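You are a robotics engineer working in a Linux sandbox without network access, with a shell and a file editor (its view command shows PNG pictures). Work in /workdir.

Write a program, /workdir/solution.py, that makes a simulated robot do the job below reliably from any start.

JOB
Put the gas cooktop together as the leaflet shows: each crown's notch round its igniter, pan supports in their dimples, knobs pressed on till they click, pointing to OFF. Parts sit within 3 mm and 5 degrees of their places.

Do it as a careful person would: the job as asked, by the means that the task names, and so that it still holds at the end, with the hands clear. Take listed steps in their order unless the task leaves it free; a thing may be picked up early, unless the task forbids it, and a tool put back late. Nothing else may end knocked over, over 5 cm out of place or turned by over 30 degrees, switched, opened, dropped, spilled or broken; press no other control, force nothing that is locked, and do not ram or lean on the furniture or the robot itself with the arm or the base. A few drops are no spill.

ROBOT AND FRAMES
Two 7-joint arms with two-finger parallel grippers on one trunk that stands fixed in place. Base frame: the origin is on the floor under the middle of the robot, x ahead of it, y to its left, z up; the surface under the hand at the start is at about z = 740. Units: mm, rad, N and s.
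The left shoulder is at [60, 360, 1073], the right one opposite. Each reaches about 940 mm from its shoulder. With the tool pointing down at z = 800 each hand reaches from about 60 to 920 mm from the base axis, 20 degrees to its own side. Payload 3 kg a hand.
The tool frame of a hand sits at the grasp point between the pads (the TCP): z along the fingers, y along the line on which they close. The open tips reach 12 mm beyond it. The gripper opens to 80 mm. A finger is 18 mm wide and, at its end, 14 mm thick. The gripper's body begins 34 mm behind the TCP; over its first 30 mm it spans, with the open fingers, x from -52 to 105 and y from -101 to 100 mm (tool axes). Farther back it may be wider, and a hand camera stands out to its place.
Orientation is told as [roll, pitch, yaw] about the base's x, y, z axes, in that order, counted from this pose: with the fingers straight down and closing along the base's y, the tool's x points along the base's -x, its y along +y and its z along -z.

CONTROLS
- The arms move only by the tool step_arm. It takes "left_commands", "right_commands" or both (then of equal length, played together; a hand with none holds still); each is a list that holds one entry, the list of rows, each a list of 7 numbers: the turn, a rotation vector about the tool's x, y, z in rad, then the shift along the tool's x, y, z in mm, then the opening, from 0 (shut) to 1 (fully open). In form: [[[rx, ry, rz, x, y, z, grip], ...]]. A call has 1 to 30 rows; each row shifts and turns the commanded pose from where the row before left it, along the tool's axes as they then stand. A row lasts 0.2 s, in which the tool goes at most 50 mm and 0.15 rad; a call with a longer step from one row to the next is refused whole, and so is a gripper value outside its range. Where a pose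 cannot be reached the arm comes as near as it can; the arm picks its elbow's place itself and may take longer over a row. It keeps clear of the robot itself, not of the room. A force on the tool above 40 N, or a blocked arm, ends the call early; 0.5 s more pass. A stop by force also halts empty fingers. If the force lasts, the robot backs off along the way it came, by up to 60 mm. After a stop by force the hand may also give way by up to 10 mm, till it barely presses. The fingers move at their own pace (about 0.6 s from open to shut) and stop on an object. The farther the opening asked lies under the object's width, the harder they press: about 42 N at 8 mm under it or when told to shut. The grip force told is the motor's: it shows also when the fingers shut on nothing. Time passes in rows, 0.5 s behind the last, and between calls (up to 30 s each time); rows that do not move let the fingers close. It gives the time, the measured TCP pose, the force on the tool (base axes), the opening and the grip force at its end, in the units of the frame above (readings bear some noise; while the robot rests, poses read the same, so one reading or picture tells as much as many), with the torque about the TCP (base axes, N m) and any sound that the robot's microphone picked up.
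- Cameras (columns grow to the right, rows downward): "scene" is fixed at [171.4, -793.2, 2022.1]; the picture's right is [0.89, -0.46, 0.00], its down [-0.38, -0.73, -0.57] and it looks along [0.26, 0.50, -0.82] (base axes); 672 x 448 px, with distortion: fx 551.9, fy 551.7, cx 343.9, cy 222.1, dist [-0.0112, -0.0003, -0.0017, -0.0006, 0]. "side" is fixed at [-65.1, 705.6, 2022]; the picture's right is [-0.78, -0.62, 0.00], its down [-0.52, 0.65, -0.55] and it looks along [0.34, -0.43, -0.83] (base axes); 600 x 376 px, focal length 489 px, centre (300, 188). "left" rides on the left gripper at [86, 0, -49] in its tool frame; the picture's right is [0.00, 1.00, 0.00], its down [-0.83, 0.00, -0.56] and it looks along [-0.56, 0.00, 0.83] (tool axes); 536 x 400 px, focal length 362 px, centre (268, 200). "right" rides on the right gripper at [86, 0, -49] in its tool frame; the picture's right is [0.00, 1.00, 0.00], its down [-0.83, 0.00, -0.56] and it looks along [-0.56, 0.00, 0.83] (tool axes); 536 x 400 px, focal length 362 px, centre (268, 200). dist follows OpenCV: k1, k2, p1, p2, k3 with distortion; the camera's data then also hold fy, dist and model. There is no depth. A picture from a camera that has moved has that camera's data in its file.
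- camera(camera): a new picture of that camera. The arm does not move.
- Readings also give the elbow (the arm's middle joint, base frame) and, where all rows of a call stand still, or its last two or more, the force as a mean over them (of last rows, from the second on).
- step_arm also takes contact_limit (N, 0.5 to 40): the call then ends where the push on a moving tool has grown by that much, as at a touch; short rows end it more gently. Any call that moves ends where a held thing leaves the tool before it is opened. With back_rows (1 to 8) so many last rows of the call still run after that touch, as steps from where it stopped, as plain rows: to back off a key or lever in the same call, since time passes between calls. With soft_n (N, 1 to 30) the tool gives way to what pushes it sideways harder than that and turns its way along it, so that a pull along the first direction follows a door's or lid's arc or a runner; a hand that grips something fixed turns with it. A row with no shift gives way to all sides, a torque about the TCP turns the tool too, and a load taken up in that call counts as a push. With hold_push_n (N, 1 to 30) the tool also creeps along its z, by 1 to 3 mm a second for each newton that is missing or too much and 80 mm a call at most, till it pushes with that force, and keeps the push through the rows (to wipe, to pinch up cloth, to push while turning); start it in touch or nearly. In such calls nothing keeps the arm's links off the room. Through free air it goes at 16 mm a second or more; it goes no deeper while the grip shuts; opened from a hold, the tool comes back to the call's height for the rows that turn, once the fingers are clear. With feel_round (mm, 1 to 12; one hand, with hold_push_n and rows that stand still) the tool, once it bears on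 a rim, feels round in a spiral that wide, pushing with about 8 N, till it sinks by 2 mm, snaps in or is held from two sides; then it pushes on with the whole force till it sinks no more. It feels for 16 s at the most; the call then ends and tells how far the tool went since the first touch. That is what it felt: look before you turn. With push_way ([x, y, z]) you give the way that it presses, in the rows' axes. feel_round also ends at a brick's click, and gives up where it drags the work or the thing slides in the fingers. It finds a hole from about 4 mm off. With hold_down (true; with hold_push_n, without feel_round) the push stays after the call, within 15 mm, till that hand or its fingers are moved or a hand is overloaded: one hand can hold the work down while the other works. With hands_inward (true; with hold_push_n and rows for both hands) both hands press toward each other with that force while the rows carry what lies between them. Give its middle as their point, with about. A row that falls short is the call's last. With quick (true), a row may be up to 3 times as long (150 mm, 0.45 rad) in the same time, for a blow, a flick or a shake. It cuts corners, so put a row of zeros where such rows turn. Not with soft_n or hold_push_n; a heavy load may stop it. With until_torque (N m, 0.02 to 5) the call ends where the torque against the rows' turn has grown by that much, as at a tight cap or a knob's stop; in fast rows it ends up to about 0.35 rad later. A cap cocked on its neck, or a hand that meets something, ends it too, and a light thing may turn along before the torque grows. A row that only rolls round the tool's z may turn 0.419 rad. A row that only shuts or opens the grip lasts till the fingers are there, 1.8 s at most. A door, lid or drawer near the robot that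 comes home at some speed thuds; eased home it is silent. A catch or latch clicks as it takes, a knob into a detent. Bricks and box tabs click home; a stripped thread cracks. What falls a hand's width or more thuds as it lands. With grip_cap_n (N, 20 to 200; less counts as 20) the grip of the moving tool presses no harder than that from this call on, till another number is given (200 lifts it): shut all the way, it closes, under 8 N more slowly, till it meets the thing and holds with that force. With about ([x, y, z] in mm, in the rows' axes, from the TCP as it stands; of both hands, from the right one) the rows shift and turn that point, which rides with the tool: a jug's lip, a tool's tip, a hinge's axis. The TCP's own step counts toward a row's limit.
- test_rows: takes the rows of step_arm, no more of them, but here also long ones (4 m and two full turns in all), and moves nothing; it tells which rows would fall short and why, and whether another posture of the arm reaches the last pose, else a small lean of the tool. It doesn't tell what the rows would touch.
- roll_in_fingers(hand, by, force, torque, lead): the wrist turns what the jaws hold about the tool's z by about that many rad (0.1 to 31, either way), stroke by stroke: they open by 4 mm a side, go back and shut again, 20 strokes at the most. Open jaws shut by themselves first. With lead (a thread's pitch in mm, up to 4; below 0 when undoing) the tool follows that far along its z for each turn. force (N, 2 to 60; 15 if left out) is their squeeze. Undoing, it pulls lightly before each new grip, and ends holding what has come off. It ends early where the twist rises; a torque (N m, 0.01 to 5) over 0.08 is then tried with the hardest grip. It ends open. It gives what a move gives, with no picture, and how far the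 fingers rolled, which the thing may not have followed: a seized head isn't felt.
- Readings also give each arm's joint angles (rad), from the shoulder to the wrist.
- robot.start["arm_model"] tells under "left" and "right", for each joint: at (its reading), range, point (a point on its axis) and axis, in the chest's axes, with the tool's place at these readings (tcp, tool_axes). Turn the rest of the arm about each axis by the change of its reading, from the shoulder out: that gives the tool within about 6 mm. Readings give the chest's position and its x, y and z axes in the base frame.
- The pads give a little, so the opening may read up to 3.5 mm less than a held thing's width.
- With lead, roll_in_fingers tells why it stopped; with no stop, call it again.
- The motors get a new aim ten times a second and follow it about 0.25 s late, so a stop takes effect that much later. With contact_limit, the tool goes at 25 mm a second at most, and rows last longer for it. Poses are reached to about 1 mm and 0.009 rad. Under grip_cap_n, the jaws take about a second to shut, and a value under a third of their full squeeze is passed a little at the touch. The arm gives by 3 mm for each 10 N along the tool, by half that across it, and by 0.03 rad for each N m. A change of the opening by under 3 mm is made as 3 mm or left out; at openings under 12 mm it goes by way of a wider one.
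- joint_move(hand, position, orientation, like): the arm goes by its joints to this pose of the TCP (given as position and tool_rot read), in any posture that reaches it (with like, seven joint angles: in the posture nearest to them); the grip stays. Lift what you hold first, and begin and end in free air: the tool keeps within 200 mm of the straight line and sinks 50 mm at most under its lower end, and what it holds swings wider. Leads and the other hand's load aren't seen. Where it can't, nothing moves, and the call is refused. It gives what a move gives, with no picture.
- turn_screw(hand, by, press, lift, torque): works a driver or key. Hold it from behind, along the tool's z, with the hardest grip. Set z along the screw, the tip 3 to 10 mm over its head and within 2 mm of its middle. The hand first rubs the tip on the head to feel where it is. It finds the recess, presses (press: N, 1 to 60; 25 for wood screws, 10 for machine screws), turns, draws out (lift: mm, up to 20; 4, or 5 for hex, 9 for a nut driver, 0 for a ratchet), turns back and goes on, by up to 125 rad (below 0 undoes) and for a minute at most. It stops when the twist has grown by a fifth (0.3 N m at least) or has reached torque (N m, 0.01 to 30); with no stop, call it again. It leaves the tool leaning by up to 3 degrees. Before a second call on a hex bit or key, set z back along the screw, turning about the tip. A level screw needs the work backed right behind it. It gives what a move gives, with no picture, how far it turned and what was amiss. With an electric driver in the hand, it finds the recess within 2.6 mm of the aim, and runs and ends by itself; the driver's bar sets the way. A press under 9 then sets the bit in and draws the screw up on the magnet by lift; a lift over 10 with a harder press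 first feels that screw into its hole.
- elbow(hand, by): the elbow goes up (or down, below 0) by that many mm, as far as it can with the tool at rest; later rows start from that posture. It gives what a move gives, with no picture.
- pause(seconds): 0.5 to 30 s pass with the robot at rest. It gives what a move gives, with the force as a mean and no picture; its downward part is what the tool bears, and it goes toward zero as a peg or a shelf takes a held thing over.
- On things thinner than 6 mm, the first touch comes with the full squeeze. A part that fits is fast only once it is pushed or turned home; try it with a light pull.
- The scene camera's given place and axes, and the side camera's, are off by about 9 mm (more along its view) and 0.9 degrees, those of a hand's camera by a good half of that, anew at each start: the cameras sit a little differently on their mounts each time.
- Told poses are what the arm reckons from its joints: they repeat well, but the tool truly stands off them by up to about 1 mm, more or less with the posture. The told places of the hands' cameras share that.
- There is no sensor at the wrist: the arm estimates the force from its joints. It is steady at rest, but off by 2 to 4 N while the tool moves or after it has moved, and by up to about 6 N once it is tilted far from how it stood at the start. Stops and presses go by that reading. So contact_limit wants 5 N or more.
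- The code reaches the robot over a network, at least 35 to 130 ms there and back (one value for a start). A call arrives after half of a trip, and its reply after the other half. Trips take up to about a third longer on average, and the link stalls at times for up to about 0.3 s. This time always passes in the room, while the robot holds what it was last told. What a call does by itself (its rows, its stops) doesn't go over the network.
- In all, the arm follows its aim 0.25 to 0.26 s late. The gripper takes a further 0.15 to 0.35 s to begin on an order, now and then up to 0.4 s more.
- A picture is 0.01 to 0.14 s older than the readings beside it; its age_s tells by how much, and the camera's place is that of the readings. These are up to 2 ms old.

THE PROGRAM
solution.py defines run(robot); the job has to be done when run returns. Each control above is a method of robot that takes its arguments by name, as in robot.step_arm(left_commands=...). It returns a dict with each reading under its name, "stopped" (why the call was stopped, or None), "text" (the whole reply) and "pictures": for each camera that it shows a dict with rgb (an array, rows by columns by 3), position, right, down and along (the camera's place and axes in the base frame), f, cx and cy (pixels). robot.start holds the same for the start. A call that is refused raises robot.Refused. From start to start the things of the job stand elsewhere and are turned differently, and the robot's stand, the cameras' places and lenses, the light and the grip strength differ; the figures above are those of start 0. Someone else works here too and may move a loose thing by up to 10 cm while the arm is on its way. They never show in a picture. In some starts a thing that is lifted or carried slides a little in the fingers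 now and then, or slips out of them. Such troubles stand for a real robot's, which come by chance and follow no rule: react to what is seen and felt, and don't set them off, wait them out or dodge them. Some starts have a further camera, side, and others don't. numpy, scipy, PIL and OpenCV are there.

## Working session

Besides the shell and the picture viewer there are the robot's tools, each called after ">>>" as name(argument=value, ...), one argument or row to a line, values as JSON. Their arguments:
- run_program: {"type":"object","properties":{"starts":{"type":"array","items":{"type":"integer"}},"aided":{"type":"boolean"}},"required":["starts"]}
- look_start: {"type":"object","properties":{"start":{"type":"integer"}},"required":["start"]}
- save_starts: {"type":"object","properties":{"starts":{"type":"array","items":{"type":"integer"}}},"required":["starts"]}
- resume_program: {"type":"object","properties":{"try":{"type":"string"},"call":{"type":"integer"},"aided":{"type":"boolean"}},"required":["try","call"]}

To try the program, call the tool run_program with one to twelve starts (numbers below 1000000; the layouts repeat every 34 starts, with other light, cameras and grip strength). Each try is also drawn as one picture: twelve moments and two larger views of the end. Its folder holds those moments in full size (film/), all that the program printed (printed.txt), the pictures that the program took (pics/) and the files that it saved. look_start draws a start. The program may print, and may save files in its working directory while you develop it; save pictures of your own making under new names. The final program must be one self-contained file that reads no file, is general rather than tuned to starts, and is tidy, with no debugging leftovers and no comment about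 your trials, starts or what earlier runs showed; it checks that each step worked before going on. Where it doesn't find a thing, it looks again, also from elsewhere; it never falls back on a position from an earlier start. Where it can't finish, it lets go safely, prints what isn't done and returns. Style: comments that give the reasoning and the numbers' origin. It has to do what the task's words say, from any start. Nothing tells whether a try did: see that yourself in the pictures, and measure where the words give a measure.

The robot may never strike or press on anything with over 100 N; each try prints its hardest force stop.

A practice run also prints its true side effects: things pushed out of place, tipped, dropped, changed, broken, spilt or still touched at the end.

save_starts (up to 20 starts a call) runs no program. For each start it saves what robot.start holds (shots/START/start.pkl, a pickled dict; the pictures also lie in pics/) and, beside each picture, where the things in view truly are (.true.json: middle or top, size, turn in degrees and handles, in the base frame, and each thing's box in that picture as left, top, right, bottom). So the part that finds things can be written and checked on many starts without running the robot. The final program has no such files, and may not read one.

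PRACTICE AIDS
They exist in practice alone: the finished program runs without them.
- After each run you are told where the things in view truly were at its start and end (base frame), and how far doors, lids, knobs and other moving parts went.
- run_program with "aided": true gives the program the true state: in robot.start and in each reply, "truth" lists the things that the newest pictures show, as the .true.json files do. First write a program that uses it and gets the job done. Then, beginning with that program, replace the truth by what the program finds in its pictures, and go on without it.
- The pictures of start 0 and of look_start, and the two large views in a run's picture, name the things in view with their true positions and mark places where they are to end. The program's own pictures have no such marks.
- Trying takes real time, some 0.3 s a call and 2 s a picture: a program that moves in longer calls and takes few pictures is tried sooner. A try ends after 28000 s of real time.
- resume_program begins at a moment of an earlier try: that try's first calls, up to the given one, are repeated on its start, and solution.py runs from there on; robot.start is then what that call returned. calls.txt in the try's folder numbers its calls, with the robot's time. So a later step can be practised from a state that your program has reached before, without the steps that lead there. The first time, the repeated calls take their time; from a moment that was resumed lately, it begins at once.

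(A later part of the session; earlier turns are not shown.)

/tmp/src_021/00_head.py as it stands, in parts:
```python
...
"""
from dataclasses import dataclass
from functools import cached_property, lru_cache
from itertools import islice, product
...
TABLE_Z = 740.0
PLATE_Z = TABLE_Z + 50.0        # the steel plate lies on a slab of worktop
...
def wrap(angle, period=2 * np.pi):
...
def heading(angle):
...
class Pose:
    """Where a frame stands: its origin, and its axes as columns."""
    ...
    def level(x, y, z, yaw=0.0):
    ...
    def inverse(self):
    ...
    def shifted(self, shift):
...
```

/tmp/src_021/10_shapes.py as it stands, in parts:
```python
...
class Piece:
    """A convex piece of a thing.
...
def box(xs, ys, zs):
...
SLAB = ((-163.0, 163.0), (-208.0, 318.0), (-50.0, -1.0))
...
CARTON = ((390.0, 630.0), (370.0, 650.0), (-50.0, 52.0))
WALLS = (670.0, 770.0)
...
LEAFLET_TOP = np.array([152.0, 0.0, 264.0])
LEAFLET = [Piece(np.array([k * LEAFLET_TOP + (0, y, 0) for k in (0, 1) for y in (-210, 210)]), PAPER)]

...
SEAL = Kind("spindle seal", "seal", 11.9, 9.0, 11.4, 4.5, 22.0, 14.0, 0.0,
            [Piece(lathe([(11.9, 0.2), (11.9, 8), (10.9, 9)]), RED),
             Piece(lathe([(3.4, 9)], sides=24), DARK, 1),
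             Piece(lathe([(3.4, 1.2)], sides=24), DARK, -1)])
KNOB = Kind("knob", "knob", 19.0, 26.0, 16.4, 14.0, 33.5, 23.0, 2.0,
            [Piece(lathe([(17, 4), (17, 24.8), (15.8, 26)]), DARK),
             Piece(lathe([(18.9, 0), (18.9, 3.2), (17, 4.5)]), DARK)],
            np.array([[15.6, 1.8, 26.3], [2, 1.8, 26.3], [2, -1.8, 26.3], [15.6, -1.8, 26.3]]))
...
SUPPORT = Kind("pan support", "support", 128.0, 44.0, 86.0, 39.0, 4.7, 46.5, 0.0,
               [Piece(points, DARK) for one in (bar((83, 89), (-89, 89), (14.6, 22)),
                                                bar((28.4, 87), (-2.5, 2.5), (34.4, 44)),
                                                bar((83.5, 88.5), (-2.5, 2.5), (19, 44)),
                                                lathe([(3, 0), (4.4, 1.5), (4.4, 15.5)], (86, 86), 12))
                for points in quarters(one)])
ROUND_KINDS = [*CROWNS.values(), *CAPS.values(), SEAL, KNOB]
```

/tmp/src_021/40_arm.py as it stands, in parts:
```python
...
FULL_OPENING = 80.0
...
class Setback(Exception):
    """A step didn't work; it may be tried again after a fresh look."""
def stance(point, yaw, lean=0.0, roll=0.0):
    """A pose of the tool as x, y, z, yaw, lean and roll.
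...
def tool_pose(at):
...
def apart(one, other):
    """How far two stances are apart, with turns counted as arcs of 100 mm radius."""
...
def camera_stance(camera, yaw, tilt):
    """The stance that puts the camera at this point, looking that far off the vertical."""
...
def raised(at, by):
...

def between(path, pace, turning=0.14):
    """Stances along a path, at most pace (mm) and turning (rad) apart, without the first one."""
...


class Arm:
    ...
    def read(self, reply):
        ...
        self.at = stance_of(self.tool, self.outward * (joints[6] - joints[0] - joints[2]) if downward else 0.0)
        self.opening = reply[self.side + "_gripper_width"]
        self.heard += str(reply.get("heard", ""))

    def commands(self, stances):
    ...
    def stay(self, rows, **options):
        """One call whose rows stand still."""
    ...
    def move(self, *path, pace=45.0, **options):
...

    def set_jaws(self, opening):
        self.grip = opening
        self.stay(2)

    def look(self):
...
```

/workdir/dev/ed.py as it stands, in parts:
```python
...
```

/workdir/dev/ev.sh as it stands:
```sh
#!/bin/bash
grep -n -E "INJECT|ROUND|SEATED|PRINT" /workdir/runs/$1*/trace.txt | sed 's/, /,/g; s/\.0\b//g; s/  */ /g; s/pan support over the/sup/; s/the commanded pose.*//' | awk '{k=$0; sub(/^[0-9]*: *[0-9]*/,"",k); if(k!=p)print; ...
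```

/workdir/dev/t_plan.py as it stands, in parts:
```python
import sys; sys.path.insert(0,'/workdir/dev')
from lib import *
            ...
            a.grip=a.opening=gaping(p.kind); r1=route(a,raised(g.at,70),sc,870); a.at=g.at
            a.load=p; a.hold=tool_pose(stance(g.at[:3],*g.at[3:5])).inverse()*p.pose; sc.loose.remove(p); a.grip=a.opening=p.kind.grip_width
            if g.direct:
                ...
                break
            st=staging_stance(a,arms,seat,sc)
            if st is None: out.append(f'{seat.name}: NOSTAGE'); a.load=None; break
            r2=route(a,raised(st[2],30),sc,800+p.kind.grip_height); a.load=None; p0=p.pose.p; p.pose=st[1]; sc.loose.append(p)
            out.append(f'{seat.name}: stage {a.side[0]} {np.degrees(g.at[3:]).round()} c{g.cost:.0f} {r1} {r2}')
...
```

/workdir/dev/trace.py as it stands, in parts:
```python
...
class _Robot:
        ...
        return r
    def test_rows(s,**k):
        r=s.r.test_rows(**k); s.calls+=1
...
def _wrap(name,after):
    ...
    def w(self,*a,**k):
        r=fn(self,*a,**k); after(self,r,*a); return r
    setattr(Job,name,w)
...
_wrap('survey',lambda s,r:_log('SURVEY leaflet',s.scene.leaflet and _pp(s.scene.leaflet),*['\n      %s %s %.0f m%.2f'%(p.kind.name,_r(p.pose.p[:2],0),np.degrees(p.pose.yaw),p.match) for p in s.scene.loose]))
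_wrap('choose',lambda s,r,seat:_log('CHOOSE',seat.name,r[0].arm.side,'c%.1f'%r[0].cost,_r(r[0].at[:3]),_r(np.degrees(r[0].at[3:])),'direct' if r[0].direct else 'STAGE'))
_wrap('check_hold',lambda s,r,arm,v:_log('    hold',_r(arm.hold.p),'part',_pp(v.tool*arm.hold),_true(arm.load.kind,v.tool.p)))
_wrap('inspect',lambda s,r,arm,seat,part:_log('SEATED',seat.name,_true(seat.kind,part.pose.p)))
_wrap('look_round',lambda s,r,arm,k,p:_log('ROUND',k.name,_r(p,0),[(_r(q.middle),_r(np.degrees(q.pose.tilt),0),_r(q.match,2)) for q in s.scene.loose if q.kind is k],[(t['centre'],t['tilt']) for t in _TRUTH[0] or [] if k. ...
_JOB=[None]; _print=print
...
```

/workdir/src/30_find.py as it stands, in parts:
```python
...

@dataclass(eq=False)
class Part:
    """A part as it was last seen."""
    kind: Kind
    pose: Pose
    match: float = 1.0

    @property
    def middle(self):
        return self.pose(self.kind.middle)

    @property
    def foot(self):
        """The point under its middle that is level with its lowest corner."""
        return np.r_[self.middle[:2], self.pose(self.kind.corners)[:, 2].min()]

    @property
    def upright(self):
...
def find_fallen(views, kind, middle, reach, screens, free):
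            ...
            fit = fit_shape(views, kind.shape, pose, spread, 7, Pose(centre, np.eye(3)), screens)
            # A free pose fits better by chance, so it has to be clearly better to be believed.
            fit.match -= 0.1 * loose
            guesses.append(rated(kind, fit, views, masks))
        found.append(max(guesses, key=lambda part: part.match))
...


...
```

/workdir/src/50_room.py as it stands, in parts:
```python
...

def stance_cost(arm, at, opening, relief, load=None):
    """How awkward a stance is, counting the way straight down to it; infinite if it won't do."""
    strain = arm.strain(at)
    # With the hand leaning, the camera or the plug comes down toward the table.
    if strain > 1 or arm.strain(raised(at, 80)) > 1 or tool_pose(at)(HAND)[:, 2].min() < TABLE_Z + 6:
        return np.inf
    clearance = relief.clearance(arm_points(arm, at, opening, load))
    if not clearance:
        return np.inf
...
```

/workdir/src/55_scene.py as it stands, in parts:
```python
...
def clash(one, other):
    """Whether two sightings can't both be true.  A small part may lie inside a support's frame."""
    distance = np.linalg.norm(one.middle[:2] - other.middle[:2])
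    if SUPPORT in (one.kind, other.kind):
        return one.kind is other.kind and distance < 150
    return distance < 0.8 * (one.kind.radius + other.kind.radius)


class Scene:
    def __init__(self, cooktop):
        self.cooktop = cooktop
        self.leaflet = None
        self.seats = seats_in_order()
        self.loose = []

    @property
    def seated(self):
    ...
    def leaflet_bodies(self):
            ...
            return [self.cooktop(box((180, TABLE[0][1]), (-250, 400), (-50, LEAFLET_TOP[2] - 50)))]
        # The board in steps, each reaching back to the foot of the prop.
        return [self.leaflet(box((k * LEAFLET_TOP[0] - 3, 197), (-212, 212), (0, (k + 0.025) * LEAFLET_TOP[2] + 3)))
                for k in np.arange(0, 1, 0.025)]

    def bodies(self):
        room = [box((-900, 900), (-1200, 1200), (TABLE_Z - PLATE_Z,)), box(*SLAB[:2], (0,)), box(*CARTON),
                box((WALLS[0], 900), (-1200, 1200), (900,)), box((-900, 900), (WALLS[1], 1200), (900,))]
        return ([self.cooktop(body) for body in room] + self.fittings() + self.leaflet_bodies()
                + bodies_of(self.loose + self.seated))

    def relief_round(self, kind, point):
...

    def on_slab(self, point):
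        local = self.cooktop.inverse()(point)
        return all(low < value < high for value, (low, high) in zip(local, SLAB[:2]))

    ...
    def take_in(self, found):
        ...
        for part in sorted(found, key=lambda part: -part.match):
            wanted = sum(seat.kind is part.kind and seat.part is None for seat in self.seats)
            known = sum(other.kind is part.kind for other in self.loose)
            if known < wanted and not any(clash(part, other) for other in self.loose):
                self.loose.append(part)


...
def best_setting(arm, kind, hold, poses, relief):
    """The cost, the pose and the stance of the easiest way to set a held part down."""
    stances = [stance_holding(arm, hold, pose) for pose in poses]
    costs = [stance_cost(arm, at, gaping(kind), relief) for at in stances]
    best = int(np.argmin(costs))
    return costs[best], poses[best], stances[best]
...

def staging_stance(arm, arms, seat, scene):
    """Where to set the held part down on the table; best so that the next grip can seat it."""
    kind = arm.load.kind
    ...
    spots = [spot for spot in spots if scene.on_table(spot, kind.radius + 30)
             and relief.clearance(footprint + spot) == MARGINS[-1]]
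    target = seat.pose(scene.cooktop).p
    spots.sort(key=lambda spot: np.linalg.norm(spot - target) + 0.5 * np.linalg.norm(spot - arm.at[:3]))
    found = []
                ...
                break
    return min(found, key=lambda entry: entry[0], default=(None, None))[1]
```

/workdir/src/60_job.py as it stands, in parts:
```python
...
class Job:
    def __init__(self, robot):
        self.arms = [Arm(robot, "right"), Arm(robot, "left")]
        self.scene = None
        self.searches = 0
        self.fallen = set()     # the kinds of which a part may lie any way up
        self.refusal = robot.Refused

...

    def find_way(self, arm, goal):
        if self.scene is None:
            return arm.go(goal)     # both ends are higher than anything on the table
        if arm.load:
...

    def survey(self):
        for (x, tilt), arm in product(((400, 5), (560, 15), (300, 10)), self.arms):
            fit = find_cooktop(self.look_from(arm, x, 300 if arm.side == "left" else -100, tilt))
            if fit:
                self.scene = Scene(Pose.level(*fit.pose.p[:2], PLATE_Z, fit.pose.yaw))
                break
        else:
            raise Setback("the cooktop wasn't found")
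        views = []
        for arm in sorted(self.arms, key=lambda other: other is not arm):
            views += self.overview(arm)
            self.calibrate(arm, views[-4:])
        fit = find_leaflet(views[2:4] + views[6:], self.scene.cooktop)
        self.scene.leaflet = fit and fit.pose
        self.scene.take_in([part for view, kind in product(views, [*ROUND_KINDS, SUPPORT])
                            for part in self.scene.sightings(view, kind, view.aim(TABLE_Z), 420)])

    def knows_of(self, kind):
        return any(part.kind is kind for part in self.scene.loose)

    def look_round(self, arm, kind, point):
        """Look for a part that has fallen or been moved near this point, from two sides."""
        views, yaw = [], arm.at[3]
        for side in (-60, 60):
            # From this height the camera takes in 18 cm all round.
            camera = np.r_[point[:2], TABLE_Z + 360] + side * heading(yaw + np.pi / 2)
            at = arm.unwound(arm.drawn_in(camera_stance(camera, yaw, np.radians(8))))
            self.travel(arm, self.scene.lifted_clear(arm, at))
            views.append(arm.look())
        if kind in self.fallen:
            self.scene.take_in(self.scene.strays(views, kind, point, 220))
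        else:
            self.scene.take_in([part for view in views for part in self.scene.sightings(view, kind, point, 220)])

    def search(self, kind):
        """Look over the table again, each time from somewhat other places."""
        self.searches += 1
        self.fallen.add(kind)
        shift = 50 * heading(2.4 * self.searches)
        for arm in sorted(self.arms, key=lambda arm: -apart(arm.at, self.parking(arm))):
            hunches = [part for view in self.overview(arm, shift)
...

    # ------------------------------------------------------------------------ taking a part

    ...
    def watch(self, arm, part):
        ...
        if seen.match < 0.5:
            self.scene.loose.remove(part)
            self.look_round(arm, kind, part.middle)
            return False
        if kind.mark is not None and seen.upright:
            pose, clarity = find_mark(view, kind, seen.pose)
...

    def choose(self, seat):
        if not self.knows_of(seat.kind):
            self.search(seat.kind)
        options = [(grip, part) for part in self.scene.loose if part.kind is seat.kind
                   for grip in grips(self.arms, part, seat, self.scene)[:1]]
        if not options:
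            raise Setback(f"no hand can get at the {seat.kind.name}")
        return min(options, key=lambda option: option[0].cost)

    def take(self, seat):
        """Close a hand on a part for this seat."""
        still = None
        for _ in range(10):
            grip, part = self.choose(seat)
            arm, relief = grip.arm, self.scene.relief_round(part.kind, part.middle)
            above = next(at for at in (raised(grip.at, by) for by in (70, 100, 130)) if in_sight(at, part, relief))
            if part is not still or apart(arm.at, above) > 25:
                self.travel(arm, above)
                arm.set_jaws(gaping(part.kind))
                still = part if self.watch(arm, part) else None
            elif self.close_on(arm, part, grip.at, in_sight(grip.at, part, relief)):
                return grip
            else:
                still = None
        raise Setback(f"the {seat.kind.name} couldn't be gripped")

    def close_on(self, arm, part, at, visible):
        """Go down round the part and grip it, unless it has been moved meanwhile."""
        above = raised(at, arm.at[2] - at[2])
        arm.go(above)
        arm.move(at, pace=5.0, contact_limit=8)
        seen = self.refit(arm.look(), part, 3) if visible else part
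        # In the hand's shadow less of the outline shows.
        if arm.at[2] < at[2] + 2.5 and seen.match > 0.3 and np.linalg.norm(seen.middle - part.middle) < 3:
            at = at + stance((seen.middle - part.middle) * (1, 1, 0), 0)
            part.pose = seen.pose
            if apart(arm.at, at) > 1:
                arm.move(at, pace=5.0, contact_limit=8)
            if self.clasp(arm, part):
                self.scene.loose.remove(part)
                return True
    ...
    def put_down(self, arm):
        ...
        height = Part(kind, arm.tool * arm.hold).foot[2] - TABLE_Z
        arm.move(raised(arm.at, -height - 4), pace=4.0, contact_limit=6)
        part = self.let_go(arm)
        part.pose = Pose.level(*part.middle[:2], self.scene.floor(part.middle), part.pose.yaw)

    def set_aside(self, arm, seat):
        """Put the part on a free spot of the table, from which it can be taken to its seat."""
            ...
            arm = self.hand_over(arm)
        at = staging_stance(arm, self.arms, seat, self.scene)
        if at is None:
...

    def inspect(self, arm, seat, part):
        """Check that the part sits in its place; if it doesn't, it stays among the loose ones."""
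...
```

```bash
cd /workdir; python - <<'EOF'
import sys; sys.path.insert(0,'/workdir/dev')
from ed import *
sub('src/30_find.py',[
('''            # A free pose fits better by chance, so it has to be clearly better to be believed.
            fit.match -= 0.1 * loose
''','''            # A free pose fits better by chance, so it has to be clearly better to be believed;
            # all the more so a crown's or cap's on its edge.
            fit.match -= 0.1 * loose + 0.1 * (kind.family in ("crown", "cap") and abs(axes[2, 2]) < 0.8)
'''),
])
sub('src/40_arm.py',[
('''        self.opening = reply[self.side + "_gripper_width"]
''','''        self.opening = reply[self.side + "_gripper_width"]
        self.elbow = np.array(reply[self.side + "_elbow"], float)
'''),
('''    def set_jaws(self, opening):
''','''    def raise_elbow(self):
        """From move to move the elbow drifts aside, toward the wall and the joints' ends."""
        aside = np.cross(heading(self.bearing(self.wrist(self.at))), self.elbow - self.shoulder)[2]
        if abs(aside) > 90 and self.tool.R[2, 2] < -0.5:
            self.read(self.robot.elbow(hand=self.side, by=abs(aside) / 2))

    def set_jaws(self, opening):
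'''),
])
sub('src/50_room.py',[
('''    if strain > 1 or arm.strain(raised(at, 80)) > 1 or tool_pose(at)(HAND)[:, 2].min() < TABLE_Z + 6:
''','''    if strain > 1 or arm.strain(raised(at, 80)) > 1 or headroom(at) < 0:
'''),
('''def stance_cost(arm, at, opening, relief, load=None):
    """How awkward a stance is, counting the way straight down to it; infinite if it won't do."""
    strain = arm.strain(at)
    # With the hand leaning, the camera or the plug comes down toward the table.
''','''def headroom(at):
    """How far a hand may sink; as it leans, the camera or the plug comes down toward the table."""
    return tool_pose(at)(HAND)[:, 2].min() - TABLE_Z - 6


def stance_cost(arm, at, opening, relief):
    """How awkward a stance is, counting the way straight down to it; infinite if it won't do."""
    strain = arm.strain(at)
'''),
('relief.clearance(arm_points(arm, at, opening, load))\n    if not','relief.clearance(arm_points(arm, at, opening))\n    if not'),
])
sub('src/55_scene.py',[
('''        # The board in steps, each reaching back to the foot of the prop.
        return [self.leaflet(box((k * LEAFLET_TOP[0] - 3, 197), (-212, 212), (0, (k + 0.025) * LEAFLET_TOP[2] + 3)))
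                for k in np.arange(0, 1, 0.025)]

    def bodies(self):
        room = [box((-900, 900), (-1200, 1200), (TABLE_Z - PLATE_Z,)), box(*SLAB[:2], (0,)), box(*CARTON),
                box((WALLS[0], 900), (-1200, 1200), (900,)), box((-900, 900), (WALLS[1], 1200), (900,))]
        return ([self.cooktop(body) for body in room] + self.fittings() + self.leaflet_bodies()
                + bodies_of(self.loose + self.seated))
''','''        steps = [box((k * LEAFLET_TOP[0] - 3, LEAFLET_TOP[0] + 3), (-212, 212), (0, (k + 0.025) * LEAFLET_TOP[2] + 3))
                 for k in np.arange(0, 1, 0.025)]
        return [self.leaflet(body) for body in (*steps, box(*LEAFLET_BASE), box(*LEAFLET_PROP))]

    def bodies(self, leaflet=True):
        room = [box((-900, 900), (-1200, 1200), (TABLE_Z - PLATE_Z,)), box(*SLAB[:2], (0,)), box(*CARTON),
                box((WALLS[0], 900), (-1200, 1200), (900,)), box((-900, 900), (WALLS[1], 1200), (900,))]
        return ([self.cooktop(body) for body in room] + self.fittings() + bodies_of(self.loose + self.seated)
                + (self.leaflet_bodies() if leaflet else []))
'''),
('''class Scene:
    def __init__(self, cooktop):
        self.cooktop = cooktop
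        self.leaflet = None
        self.seats = seats_in_order()
        self.loose = []

''','''@dataclass
class Scene:
    cooktop: Pose
    leaflet: Pose = None
    seats: list = field(default_factory=seats_in_order)
    loose: list = field(default_factory=list)

    def known(self, kind):
        return [part for part in self.loose if part.kind is kind]

    def empty_seats(self, kind):
        return [seat for seat in self.seats if seat.kind is kind and not seat.part]

    def lacks(self, kind):
        return len(self.known(kind)) < len(self.empty_seats(kind))

'''),
('''            wanted = sum(seat.kind is part.kind and seat.part is None for seat in self.seats)
            known = sum(other.kind is part.kind for other in self.loose)
            if known < wanted and not any(clash(part, other) for other in self.loose):
                self.loose.append(part)
''','''            if self.lacks(part.kind) and not any(clash(part, other) for other in self.loose):
                self.loose.append(part)
'''),
('''    distance = np.linalg.norm(one.middle[:2] - other.middle[:2])
    if SUPPORT in (one.kind, other.kind):
        return one.kind is other.kind and distance < 150
    return distance < 0.8 * (one.kind.radius + other.kind.radius)
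''','''    distance = np.linalg.norm(one.middle[:2] - other.middle[:2])
    if one.kind is not other.kind and (SUPPORT in (one.kind, other.kind) or not (one.upright and other.upright)):
        return False
    return distance < (60 if one.kind is SUPPORT else 0.8 * (one.kind.radius + other.kind.radius))
'''),
('''    """Whether two sightings can't both be true.  A small part may lie inside a support's frame."""''',
 '''    """Whether two sightings can't both be true.

    A small part may lie inside a support's frame, and a fallen one may lean on another.
    """'''),
('''    stances = [stance_holding(arm, hold, pose) for pose in poses]
''','''    stances = [stance_holding(arm, hold, pose) for pose in poses]
    stances = [raised(at, max(0.5 - headroom(at), 0)) for at in stances]
'''),
('''    return min(found, key=lambda entry: entry[0], default=(None, None))[1]
''','''    return min(found, key=lambda entry: entry[0], default=(None, None))[1]


def leaflet_grip(arms, scene, shift):
    """The arm and the stance that can pinch an end of the leaflet's board and slide it that far."""
    base = scene.leaflet(skin(*LEAFLET_BASE[:2], (2, 2), 10))
    in_the_way = Relief(bodies_of(scene.loose) + [scene.cooktop(box(*CARTON))])
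    if any(not in_the_way.clearance(base + share * shift) for share in np.linspace(0.2, 1, 9)):
        return None
    relief = Relief(scene.bodies(leaflet=False))
    # Two thirds up the board, the push goes through the middle of the base.
    for arm, share in product(arms, (0.65, 0.57, 0.5)):
        # With the hand on its side the elbow swings out, by up to 400 mm.
        if arm.side == "left" and scene.cooktop.p[1] + WALLS[1] < arm.shoulder[1] + 400:
            continue
        at = stance(scene.leaflet(share * LEAFLET_TOP + (0, 196 * arm.outward, 0)), scene.leaflet.yaw,
                    np.arctan2(LEAFLET_TOP[2], LEAFLET_TOP[0]), -arm.outward * np.pi / 2)
        ways = [way for end in (at, at + stance(shift, 0)) for way in (end, backed_off(end, 60))]
        if all(arm.strain(way) < 0.9 and relief.clearance(arm_points(arm, way, FULL_OPENING)) >= 10 for way in ways):
            return arm, at
    return None
'''),
])
sub('src/40_arm.py',[('''def between(path''','''def backed_off(at, by):
    return at - stance(by * tool_pose(at).R[:, 2], 0)


def between(path''')])
sub('src/00_head.py',[('from dataclasses import dataclass\n','from dataclasses import dataclass, field, replace\n')])
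sub('src/10_shapes.py',[('''LEAFLET = [Piece(''','''LEAFLET_BASE = ((0.0, 197.0), (-212.0, 212.0), (0.0, 3.0))
LEAFLET_PROP = ((140.0, 197.0), (-140.0, 140.0), (0.0, 200.0))
LEAFLET = [Piece(''')])

sub('src/60_job.py',[
('''        self.scene = None
        self.searches = 0
''','''        self.scene = None
        self.leaflet_home = None
        self.searches = 0
'''),
('''    def find_way(self, arm, goal):
''','''    def find_way(self, arm, goal):
        arm.raise_elbow()
'''),
])
cut('src/60_job.py','    def survey(self):','    # ------------------------------------------------------------------------ taking a part','''    def survey(self):
        for (x, tilt), arm in product(((400, 5), (560, 15), (300, 10)), self.arms):
            fit = find_cooktop(self.look_from(arm, x, 300 if arm.side == "left" else -100, tilt))
            if fit:
                self.scene = Scene(Pose.level(*fit.pose.p[:2], PLATE_Z, fit.pose.yaw))
                break
        else:
            raise Setback("the cooktop wasn't found")
        views = []
        for arm in sorted(self.arms, key=lambda other: other is not arm):
            views += self.overview(arm)
            self.calibrate(arm, views[-4:])
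        fit = find_leaflet(views[2:4] + views[6:], self.scene.cooktop)
        self.leaflet_home = self.scene.leaflet = fit.pose if fit else self.look_for_leaflet()
        self.scene.take_in([part for view, kind in product(views, [*ROUND_KINDS, SUPPORT])
                            for part in self.scene.sightings(view, kind, view.aim(TABLE_Z), 420)])

    def look_for_leaflet(self):
        for x, tilt in ((540, 20), (460, 30)):
            views = [self.look_from(arm, x, self.scene.cooktop.p[1] + 70 + 170 * arm.outward, tilt) for arm in self.arms]
            fit = find_leaflet(views, self.scene.cooktop)
            if fit:
                return fit.pose
        raise Setback("the leaflet wasn't found")

    def look_round(self, kind, point):
        """Look for a part that has fallen or been moved near this point, from two sides."""
        arm = min(self.arms, key=lambda arm: np.linalg.norm(point - arm.shoulder) + 0.2 * np.linalg.norm(point - arm.at[:3]))
        views, yaw = [], arm.bearing(point)
        for side in (-60, 60):
            # From this height the camera takes in 18 cm all round.
            camera = np.r_[point[:2], TABLE_Z + 360] + side * heading(yaw + np.pi / 2)
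            at = arm.drawn_in(camera_stance(camera, yaw, np.radians(8)))
            self.travel(arm, self.scene.lifted_clear(arm, at))
            arm.set_jaws(FULL_OPENING)
            views.append(arm.look())
        if kind not in self.fallen:
            return self.scene.take_in([part for view in views for part in self.scene.sightings(view, kind, point, 220)])
        # It may have come to rest on a cup or on other parts.  Chance matches stay under 0.55,
        # and nothing is mistaken for a support; a poorer match is tried when searching is in vain.
        least = 0.4 if kind is SUPPORT else max(0.62 - 0.06 * self.searches, 0.45)
        for lift in (0.0, 14.0, 30.0):
            if self.scene.lacks(kind):
                self.scene.take_in([part for part in self.scene.strays(views, kind, point, 220, lift) if part.match > least])

    def search(self, kind):
        """Look over the table again, each time from somewhat other places."""
        self.fallen.add(kind)
        shift = 50 * heading(2.4 * self.searches)
        for arm in sorted(self.arms, key=lambda arm: -apart(arm.at, self.parking(arm))):
            hunches = [part for view in self.overview(arm, shift)
                       for part in self.scene.strays([view], kind, view.aim(TABLE_Z), 420)]
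            for part in sorted(hunches, key=lambda part: -part.match)[:3]:
                self.look_round(kind, part.middle)
                if not self.scene.lacks(kind):
                    return
        self.searches += 1

''')
sub('src/60_job.py',[
('''            self.scene.loose.remove(part)
            self.look_round(arm, kind, part.middle)
            return False
''','''            self.look_anew(part)
            raise Setback(f"the {kind.name} has been moved")
'''),
('''    def search(self, kind):''','''    def look_anew(self, part):
        self.scene.loose.remove(part)
        self.look_round(part.kind, part.middle)

    def search(self, kind):'''),
])
cut('src/60_job.py','    def choose(self, seat):','    def close_on(','''    def choose(self, seat):
        """The part for this seat that is easiest to take."""
        parts = self.scene.known(seat.kind)
        if not parts:
            raise Setback(f"no {seat.kind.name} was found")
        # What has fallen onto the cooktop has to go before anything else is set down there.
        parts = [part for part in parts if self.scene.on_slab(part.middle, part.kind.radius / 2)] or parts
        options = [(grip.cost, part) for part in parts for grip in grips(self.arms, part, seat, self.scene)[:1]]
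        if options:
            return min(options, key=lambda option: option[0])[1]
        for part in parts:
            if self.make_room(part, seat):
                return part
        self.fallen.add(seat.kind)
        self.look_anew(parts[0])
        raise Setback(f"no hand can get at the {seat.kind.name}")

    def make_room(self, part, seat):
        """Set a neighbour aside or slide the leaflet along the slab, if a hand then gets at the part."""
        scene = self.scene
        for other in scene.loose:
            if other is not part and np.linalg.norm(other.middle - part.middle) < other.kind.radius + 130:
                other_seat = scene.empty_seats(other.kind)[0]
                rest = replace(scene, loose=[one for one in scene.loose if one is not other])
                if grips(self.arms, part, seat, rest) and grips(self.arms, other, other_seat, scene):
                    self.set_aside(self.take(other, other_seat).arm, other_seat, shun=part.middle)
                    return True
        for by in (100, -100, 60, -60, 150, -150):
            shift = by * scene.cooktop.R[:, 1]
            if leaflet_grip(self.arms, scene, shift) and grips(
                    self.arms, part, seat, replace(scene, leaflet=scene.leaflet.shifted(shift))):
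                self.slide_leaflet(shift)
                return True
        return False

    def slide_leaflet(self, shift):
        found = leaflet_grip(self.arms, self.scene, shift)
        if not found:
            raise Setback("no hand can slide the leaflet")
        arm, at = found
        self.travel(arm, backed_off(at, 60))
        arm.set_jaws(50)
        start = arm.at
        if not arm.move(at, pace=5.0, contact_limit=8):
            arm.set_jaws(0)
            arm.move(arm.at + stance(shift, 0), pace=5.0, contact_limit=20)
            arm.set_jaws(50)
            self.scene.leaflet = self.scene.leaflet.shifted(arm.at[:3] - at[:3])
            start = backed_off(arm.at, 60)
        arm.go(start, pace=10.0)
        self.scene.leaflet = self.look_for_leaflet()

    def take(self, part, seat):
        """Close a hand on a part for this seat."""
        still = False
        for _ in range(6):
            found = grips(self.arms, part, seat, self.scene)
            if not found:
                break
            grip, relief = found[0], self.scene.relief_round(part.kind, part.middle)
            arm = grip.arm
            above = next(at for at in (raised(grip.at, by) for by in (70, 100, 130)) if in_sight(at, part, relief))
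            if not still or apart(arm.at, above) > 25:
                self.travel(arm, above)
                arm.set_jaws(gaping(part.kind))
                still = self.watch(arm, part)
            elif self.close_on(arm, part, grip.at, in_sight(grip.at, part, relief)):
                return grip
            else:
                still = False
        self.fallen.add(part.kind)
        self.look_anew(part)
        raise Setback(f"the {part.kind.name} couldn't be gripped")

''')
sub('src/55_scene.py',[
('''    def on_slab(self, point):
        local = self.cooktop.inverse()(point)
        return all(low < value < high for value, (low, high) in zip(local, SLAB[:2]))''','''    def on_slab(self, point, beyond=0.0):
        local = self.cooktop.inverse()(point)
        return all(low - beyond < value < high + beyond for value, (low, high) in zip(local, SLAB[:2]))'''),
('''def staging_stance(arm, arms, seat, scene):
    """Where to set the held part down on the table; best so that the next grip can seat it."""''','''def staging_stance(arm, arms, seat, scene, shun=None):
    """Where to set the held part down on the table; best so that the next grip can seat it.

    shun: a point round which a hand will need room.
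    """'''),
('''             and relief.clearance(footprint + spot) == MARGINS[-1]]
''','''             and relief.clearance(footprint + spot) == MARGINS[-1]
             and (shun is None or np.linalg.norm(spot - shun) > kind.radius + 140)]
'''),
])
sub('src/60_job.py',[
('''        arm.move(raised(arm.at, -height - 4), pace=4.0, contact_limit=6)
''','''        arm.move(raised(arm.at, -min(height + 4, headroom(arm.at))), pace=4.0, contact_limit=6)
'''),
('def set_aside(self, arm, seat):','def set_aside(self, arm, seat, shun=None):'),
('staging_stance(arm, self.arms, seat, self.scene)','staging_stance(arm, self.arms, seat, self.scene, shun)'),
])
cut('src/60_job.py','    def inspect(self',None,'''    def seen_home(self, view, seat, part):
        """The part's pose, if the view shows it in its seat."""
        kind = seat.kind
        plate = self.plate_in(view, [part])
        home = min(like_poses(kind, seat.pose(plate)), key=lambda pose: abs(wrap(pose.yaw - part.pose.yaw)))
        turning = 0.05 if kind.mark is not None or kind is SUPPORT else 0
        above = [other.part for other in self.scene.seats if other.below is seat and other.part]
        fit = fit_shape([view], kind.marked_shape, home, (1, 1, 2, 0.02, 0.02, turning), 3, screens=bodies_of(above))
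        error = home.inverse() * fit.pose
        # The task allows 3 mm and 5 degrees; what is left over covers the measurement.
        if fit.match > 0.55 and np.linalg.norm(error.p) < 2.5 and max(error.tilt, abs(error.yaw)) < np.radians(3.5):
            return fit.pose
        return None

    def inspect(self, arm, seat, part):
        """Check that the part sits in its place; if it doesn't, it stays among the loose ones."""
        pose = self.seen_home(arm.look(), seat, part)
        if not pose:
            arm.go(arm.drawn_in(raised(arm.at, 40)))
            pose = self.seen_home(arm.look(), seat, part)
        if not pose:
            self.fallen.add(seat.kind)
            self.look_anew(part)
            raise Setback(f"the {seat.kind.name} doesn't sit right")
        self.scene.loose.remove(part)
        part.pose, seat.part = pose, part

    # ------------------------------------------------------------------------ the whole job

    def review(self):
        """Look at all that shows on the cooktop, in case a fallen part has knocked something."""
        for group in (self.scene.seats[k:k + 2] for k in (8, 4)):
            pass

    def empty_hands(self):
        """After a setback: set aside what is still held, and look for what has slipped out."""
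        for arm in self.arms:
            if arm.load:
                kind = arm.load.kind
                self.fallen.add(kind)
                arm.stay(3)     # time for empty jaws to shut
                if arm.opening > 2.5:
                    self.set_aside(arm, self.scene.empty_seats(kind)[0])
                else:
                    arm.load = None
                    self.look_round(kind, arm.at[:3])

    def persist(self, what, step, *arguments, tries=3):
        """Try a step till it tells that it is done."""
        for _ in range(tries):
            try:
                self.empty_hands()
                if step(*arguments) is not False:
                    return True
            except (Setback, self.refusal) as setback:
                print(f"{what}: {setback}")
        return False

    def fill(self, seat):
        if self.scene.lacks(seat.kind):
            self.search(seat.kind)
        grip = self.take(self.choose(seat), seat)
        if grip.direct:
            self.put_home(grip.arm, seat)
        else:
            self.set_aside(grip.arm, seat)
        return grip.direct

    def leaflet_shift(self):
        """The way back to where the leaflet stood."""
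        middle = (LEAFLET_BASE[0][1] / 2, 0, 0)
        return self.leaflet_home(middle) - self.scene.leaflet(middle)

    def restore_leaflet(self):
        if np.linalg.norm(self.leaflet_shift()) > 20:
            self.slide_leaflet(self.leaflet_shift())
        return bool(np.linalg.norm(self.leaflet_shift()) <= 20)

    def withdraw(self):
        for arm in self.arms:
            self.find_way(arm, self.parking(arm))

    def run(self):
        for arm in self.arms:
            arm.move(raised(arm.at, 1060 - arm.at[2]))
        if not self.persist("looking round", self.survey):
            return print("Not done: nothing could be put in place.")
        for seat in self.scene.seats:
            if seat.below is None or seat.below.part:
                self.persist(seat.name, self.fill, seat, tries=10)
        undone = [seat.name for seat in self.scene.seats if not seat.part]
        if not self.persist("leaflet", self.restore_leaflet):
            undone.append("the leaflet isn't back in its place")
        for arm in self.arms:
            if arm.load:
                self.put_down(arm)
        self.persist("withdrawing", self.withdraw)
        print("Not done: " + ", ".join(undone) if undone else "The cooktop is put together.")


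def run(robot):
    Job(robot).run()
''')
sub('dev/trace.py',[
("    def test_rows(s,**k):","""    def elbow(s,**k):
        r=s.r.elbow(**k); s.calls+=1; _T[0]=r['time']; side=k['hand']
        _log(' #%d'%s.calls,'ELBOW',side[0],0,r[side+'_position'],_r(np.degrees(r[side+'_tool_rot'])),'f',r[side+'_force'],'w',r[side+'_gripper_width'],'e',_r(r[side+'_elbow'],0),'by %d'%k['by'],_r(r[side+'_joint angles']),(r['stopped'] or '')[:130])
        return r
    def test_rows(s,**k):"""),
("""_wrap('choose',lambda s,r,seat:_log('CHOOSE',seat.name,r[0].arm.side,'c%.1f'%r[0].cost,_r(r[0].at[:3]),_r(np.degrees(r[0].at[3:])),'direct' if r[0].direct else 'STAGE'))""",
 """_wrap('take',lambda s,r,part,seat:_log('TOOK',seat.name,r.arm.side,'c%.1f'%r.cost,_r(r.at[:3]),_r(np.degrees(r.at[3:])),'direct' if r.direct else 'STAGE'))
_wrap('slide_leaflet',lambda s,r,shift:_log('SLID',_r(shift),_pp(s.scene.leaflet),[(t['centre'],t['yaw'],t['tilt']) for t in _TRUTH[0] or [] if t['name']=='leaflet']))"""),
("lambda s,r,arm,k,p:_log('ROUND'","lambda s,r,k,p:_log('ROUND'"),
("""        r=fn(self,*a,**k); after(self,r,*a); return r""","""        r=fn(self,*a,**k); after(self,r,*a); return r"""),
])
sub('dev/ev.sh',[('INJECT|ROUND|SEATED|PRINT','INJECT|ROUND|SEATED|PRINT|SLID')])
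sub('dev/t_plan.py',[("""                break
            st=staging""","""                break
            st=staging"""),("r2=route(a,raised(st[2],30),sc,800+p.kind.grip_height); a.load=None; p0=p.pose.p; p.pose=st[1];","r2=route(a,raised(st,30),sc,800+p.kind.grip_height); a.load=None; q=tool_pose(st)*a.hold; p.pose=Pose.level(*q(p.kind.middle)[:2],740,q.yaw);"),
("a.hold=tool_pose(stance(g.at[:3],*g.at[3:5])).inverse()*p.pose","a.hold=squared(p.kind,tool_pose(g.at).inverse()*p.pose)")])
EOF
cat > dev/t_slide.py <<'EOF'
import sys; sys.path.insert(0,'/workdir/dev')
from t_plan import *
for s in range(34):
    sc=mkscene(s); sc.loose=[p for p in sc.loose if p.kind in (SEAL,KNOB)]; arms=[Arm(Rb,'right'),Arm(Rb,'left')]; o=[]
    for by in (100,-100):
        g=leaflet_grip(arms,sc,by*sc.cooktop.R[:,1]); o.append(g and (g[0].side[0],int(g[1][2])))
    print(s,sc.leaflet.p[:2],o,end=' | ')
EOF
python dev/t_slide.py
```

```text
0 [779. -31.] [None, None] | 1 [800. -54.] [None, None] | 2 [599. 330.] [('r', 911), None] | 3 [786. -85.] [None, None] | 4 [649.  75.] [None, None] | 5 [760.  49.] [None, None] | 6 [766. 179.] [None, None] | 7 [744.  34.] [None, None] | 8 [733. 100.] [None, None] | 9 [780.  29.] [None, None] | 10 [708.  40.] [('r', 911), None] | 11 [689.  48.] [None, ('r', 911)] | 12 [823. -86.] [None, None] | 13 [623. 147.] [None, None] | 14 [763.  29.] [('r', 872), None] | 15 [671. 157.] [None, None] | 16 [733. -51.] [None, None] | 17 [677. 160.] [None, ('r', 911)] | 18 [760. -24.] [('r', 890), None] | 19 [763.  11.] [None, None] | 20 [680. 304.] [None, None] | 21 [730.  98.] [None, None] | 22 [768. -16.] [None, None] | 23 [663.  -2.] [('r', 911), None] | 24 [874.  20.] [None, None] | 25 [699. 146.] [None, None] | 26 [728. 161.] [None, None] | 27 [712.  21.] [None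, ('r', 911)] | 28 [629. 104.] [('r', 911), ('r', 911)] | 29 [841. 113.] [None, None] | 30 [641.  57.] [('r', 911), None] | 31 [686.  80.] [None, None] | 32 [709. 155.] [None, ('r', 911)] | 33 [598. -21.] [('r', 911), None] | 
```

```bash
cd /workdir; python - <<'EOF'
import sys; sys.path.insert(0,'/workdir/dev')
from ed import *
cut('src/60_job.py','    def review(self):','    def empty_hands(','''    def review(self):
        """Look at the caps and supports again, in case a later step has knocked one; tells whether all is well."""
        knocked = [seat for seat in self.scene.seats if seat.part and seat.kind.family in ("cap", "support")
                   and not any(self.seen_home(view, seat, seat.part) for view in self.views_round(seat.part.middle))]
        for seat in self.scene.seats:
            if seat.part and (seat in knocked or seat.below in knocked):
                self.fallen.add(seat.kind)
                self.scene.loose.append(seat.part)
                seat.part = None
        return not knocked

''')
cut('src/60_job.py','    def look_round(self','        if kind not in self.fallen:','''    def views_round(self, point):
        """Views down on a point from two sides, by the nearer hand."""
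        arm = min(self.arms, key=lambda arm: np.linalg.norm(point - arm.shoulder) + 0.2 * np.linalg.norm(point - arm.at[:3]))
        yaw = arm.bearing(point)
        for side in (-60, 60):
            # From this height the camera takes in 18 cm all round.
            camera = np.r_[point[:2], TABLE_Z + 360] + side * heading(yaw + np.pi / 2)
            self.travel(arm, self.scene.lifted_clear(arm, arm.drawn_in(camera_stance(camera, yaw, np.radians(8)))))
            arm.set_jaws(FULL_OPENING)
            yield arm.look()

    def look_round(self, kind, point):
        """Look for a part that has fallen or been moved near this point."""
        views = list(self.views_round(point))
''')
sub('src/60_job.py',[('''        for seat in self.scene.seats:
            if seat.below is None or seat.below.part:
                self.persist(seat.name, self.fill, seat, tries=10)
''','''        for _ in range(2):
            for seat in self.scene.seats:
                if not seat.part and (seat.below is None or seat.below.part):
                    self.persist(seat.name, self.fill, seat, tries=12)
            if self.persist("last look", self.review, tries=1):
                break
''')])
EOF
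python dev/build.py dev/trace.py; python -m pyflakes solution.py 2>&1 | head; export OMP_NUM_THREADS=1; timeout 300 python dev/t_plan.py 1 5 20
```

```text
1906 lines
python3.13: No module named pyflakes
1 5s near knob: stage r [53. 23.  0.] c20 z870 z823
5 13s near seal: stage r [ 9. -8.  5.] c24 z870 z821 | far knob: stage r [77. 23.  0.] c20 z870 z823 | near knob: stage r [182. -40.   0.] c22 z870 z845
20 3s 
```

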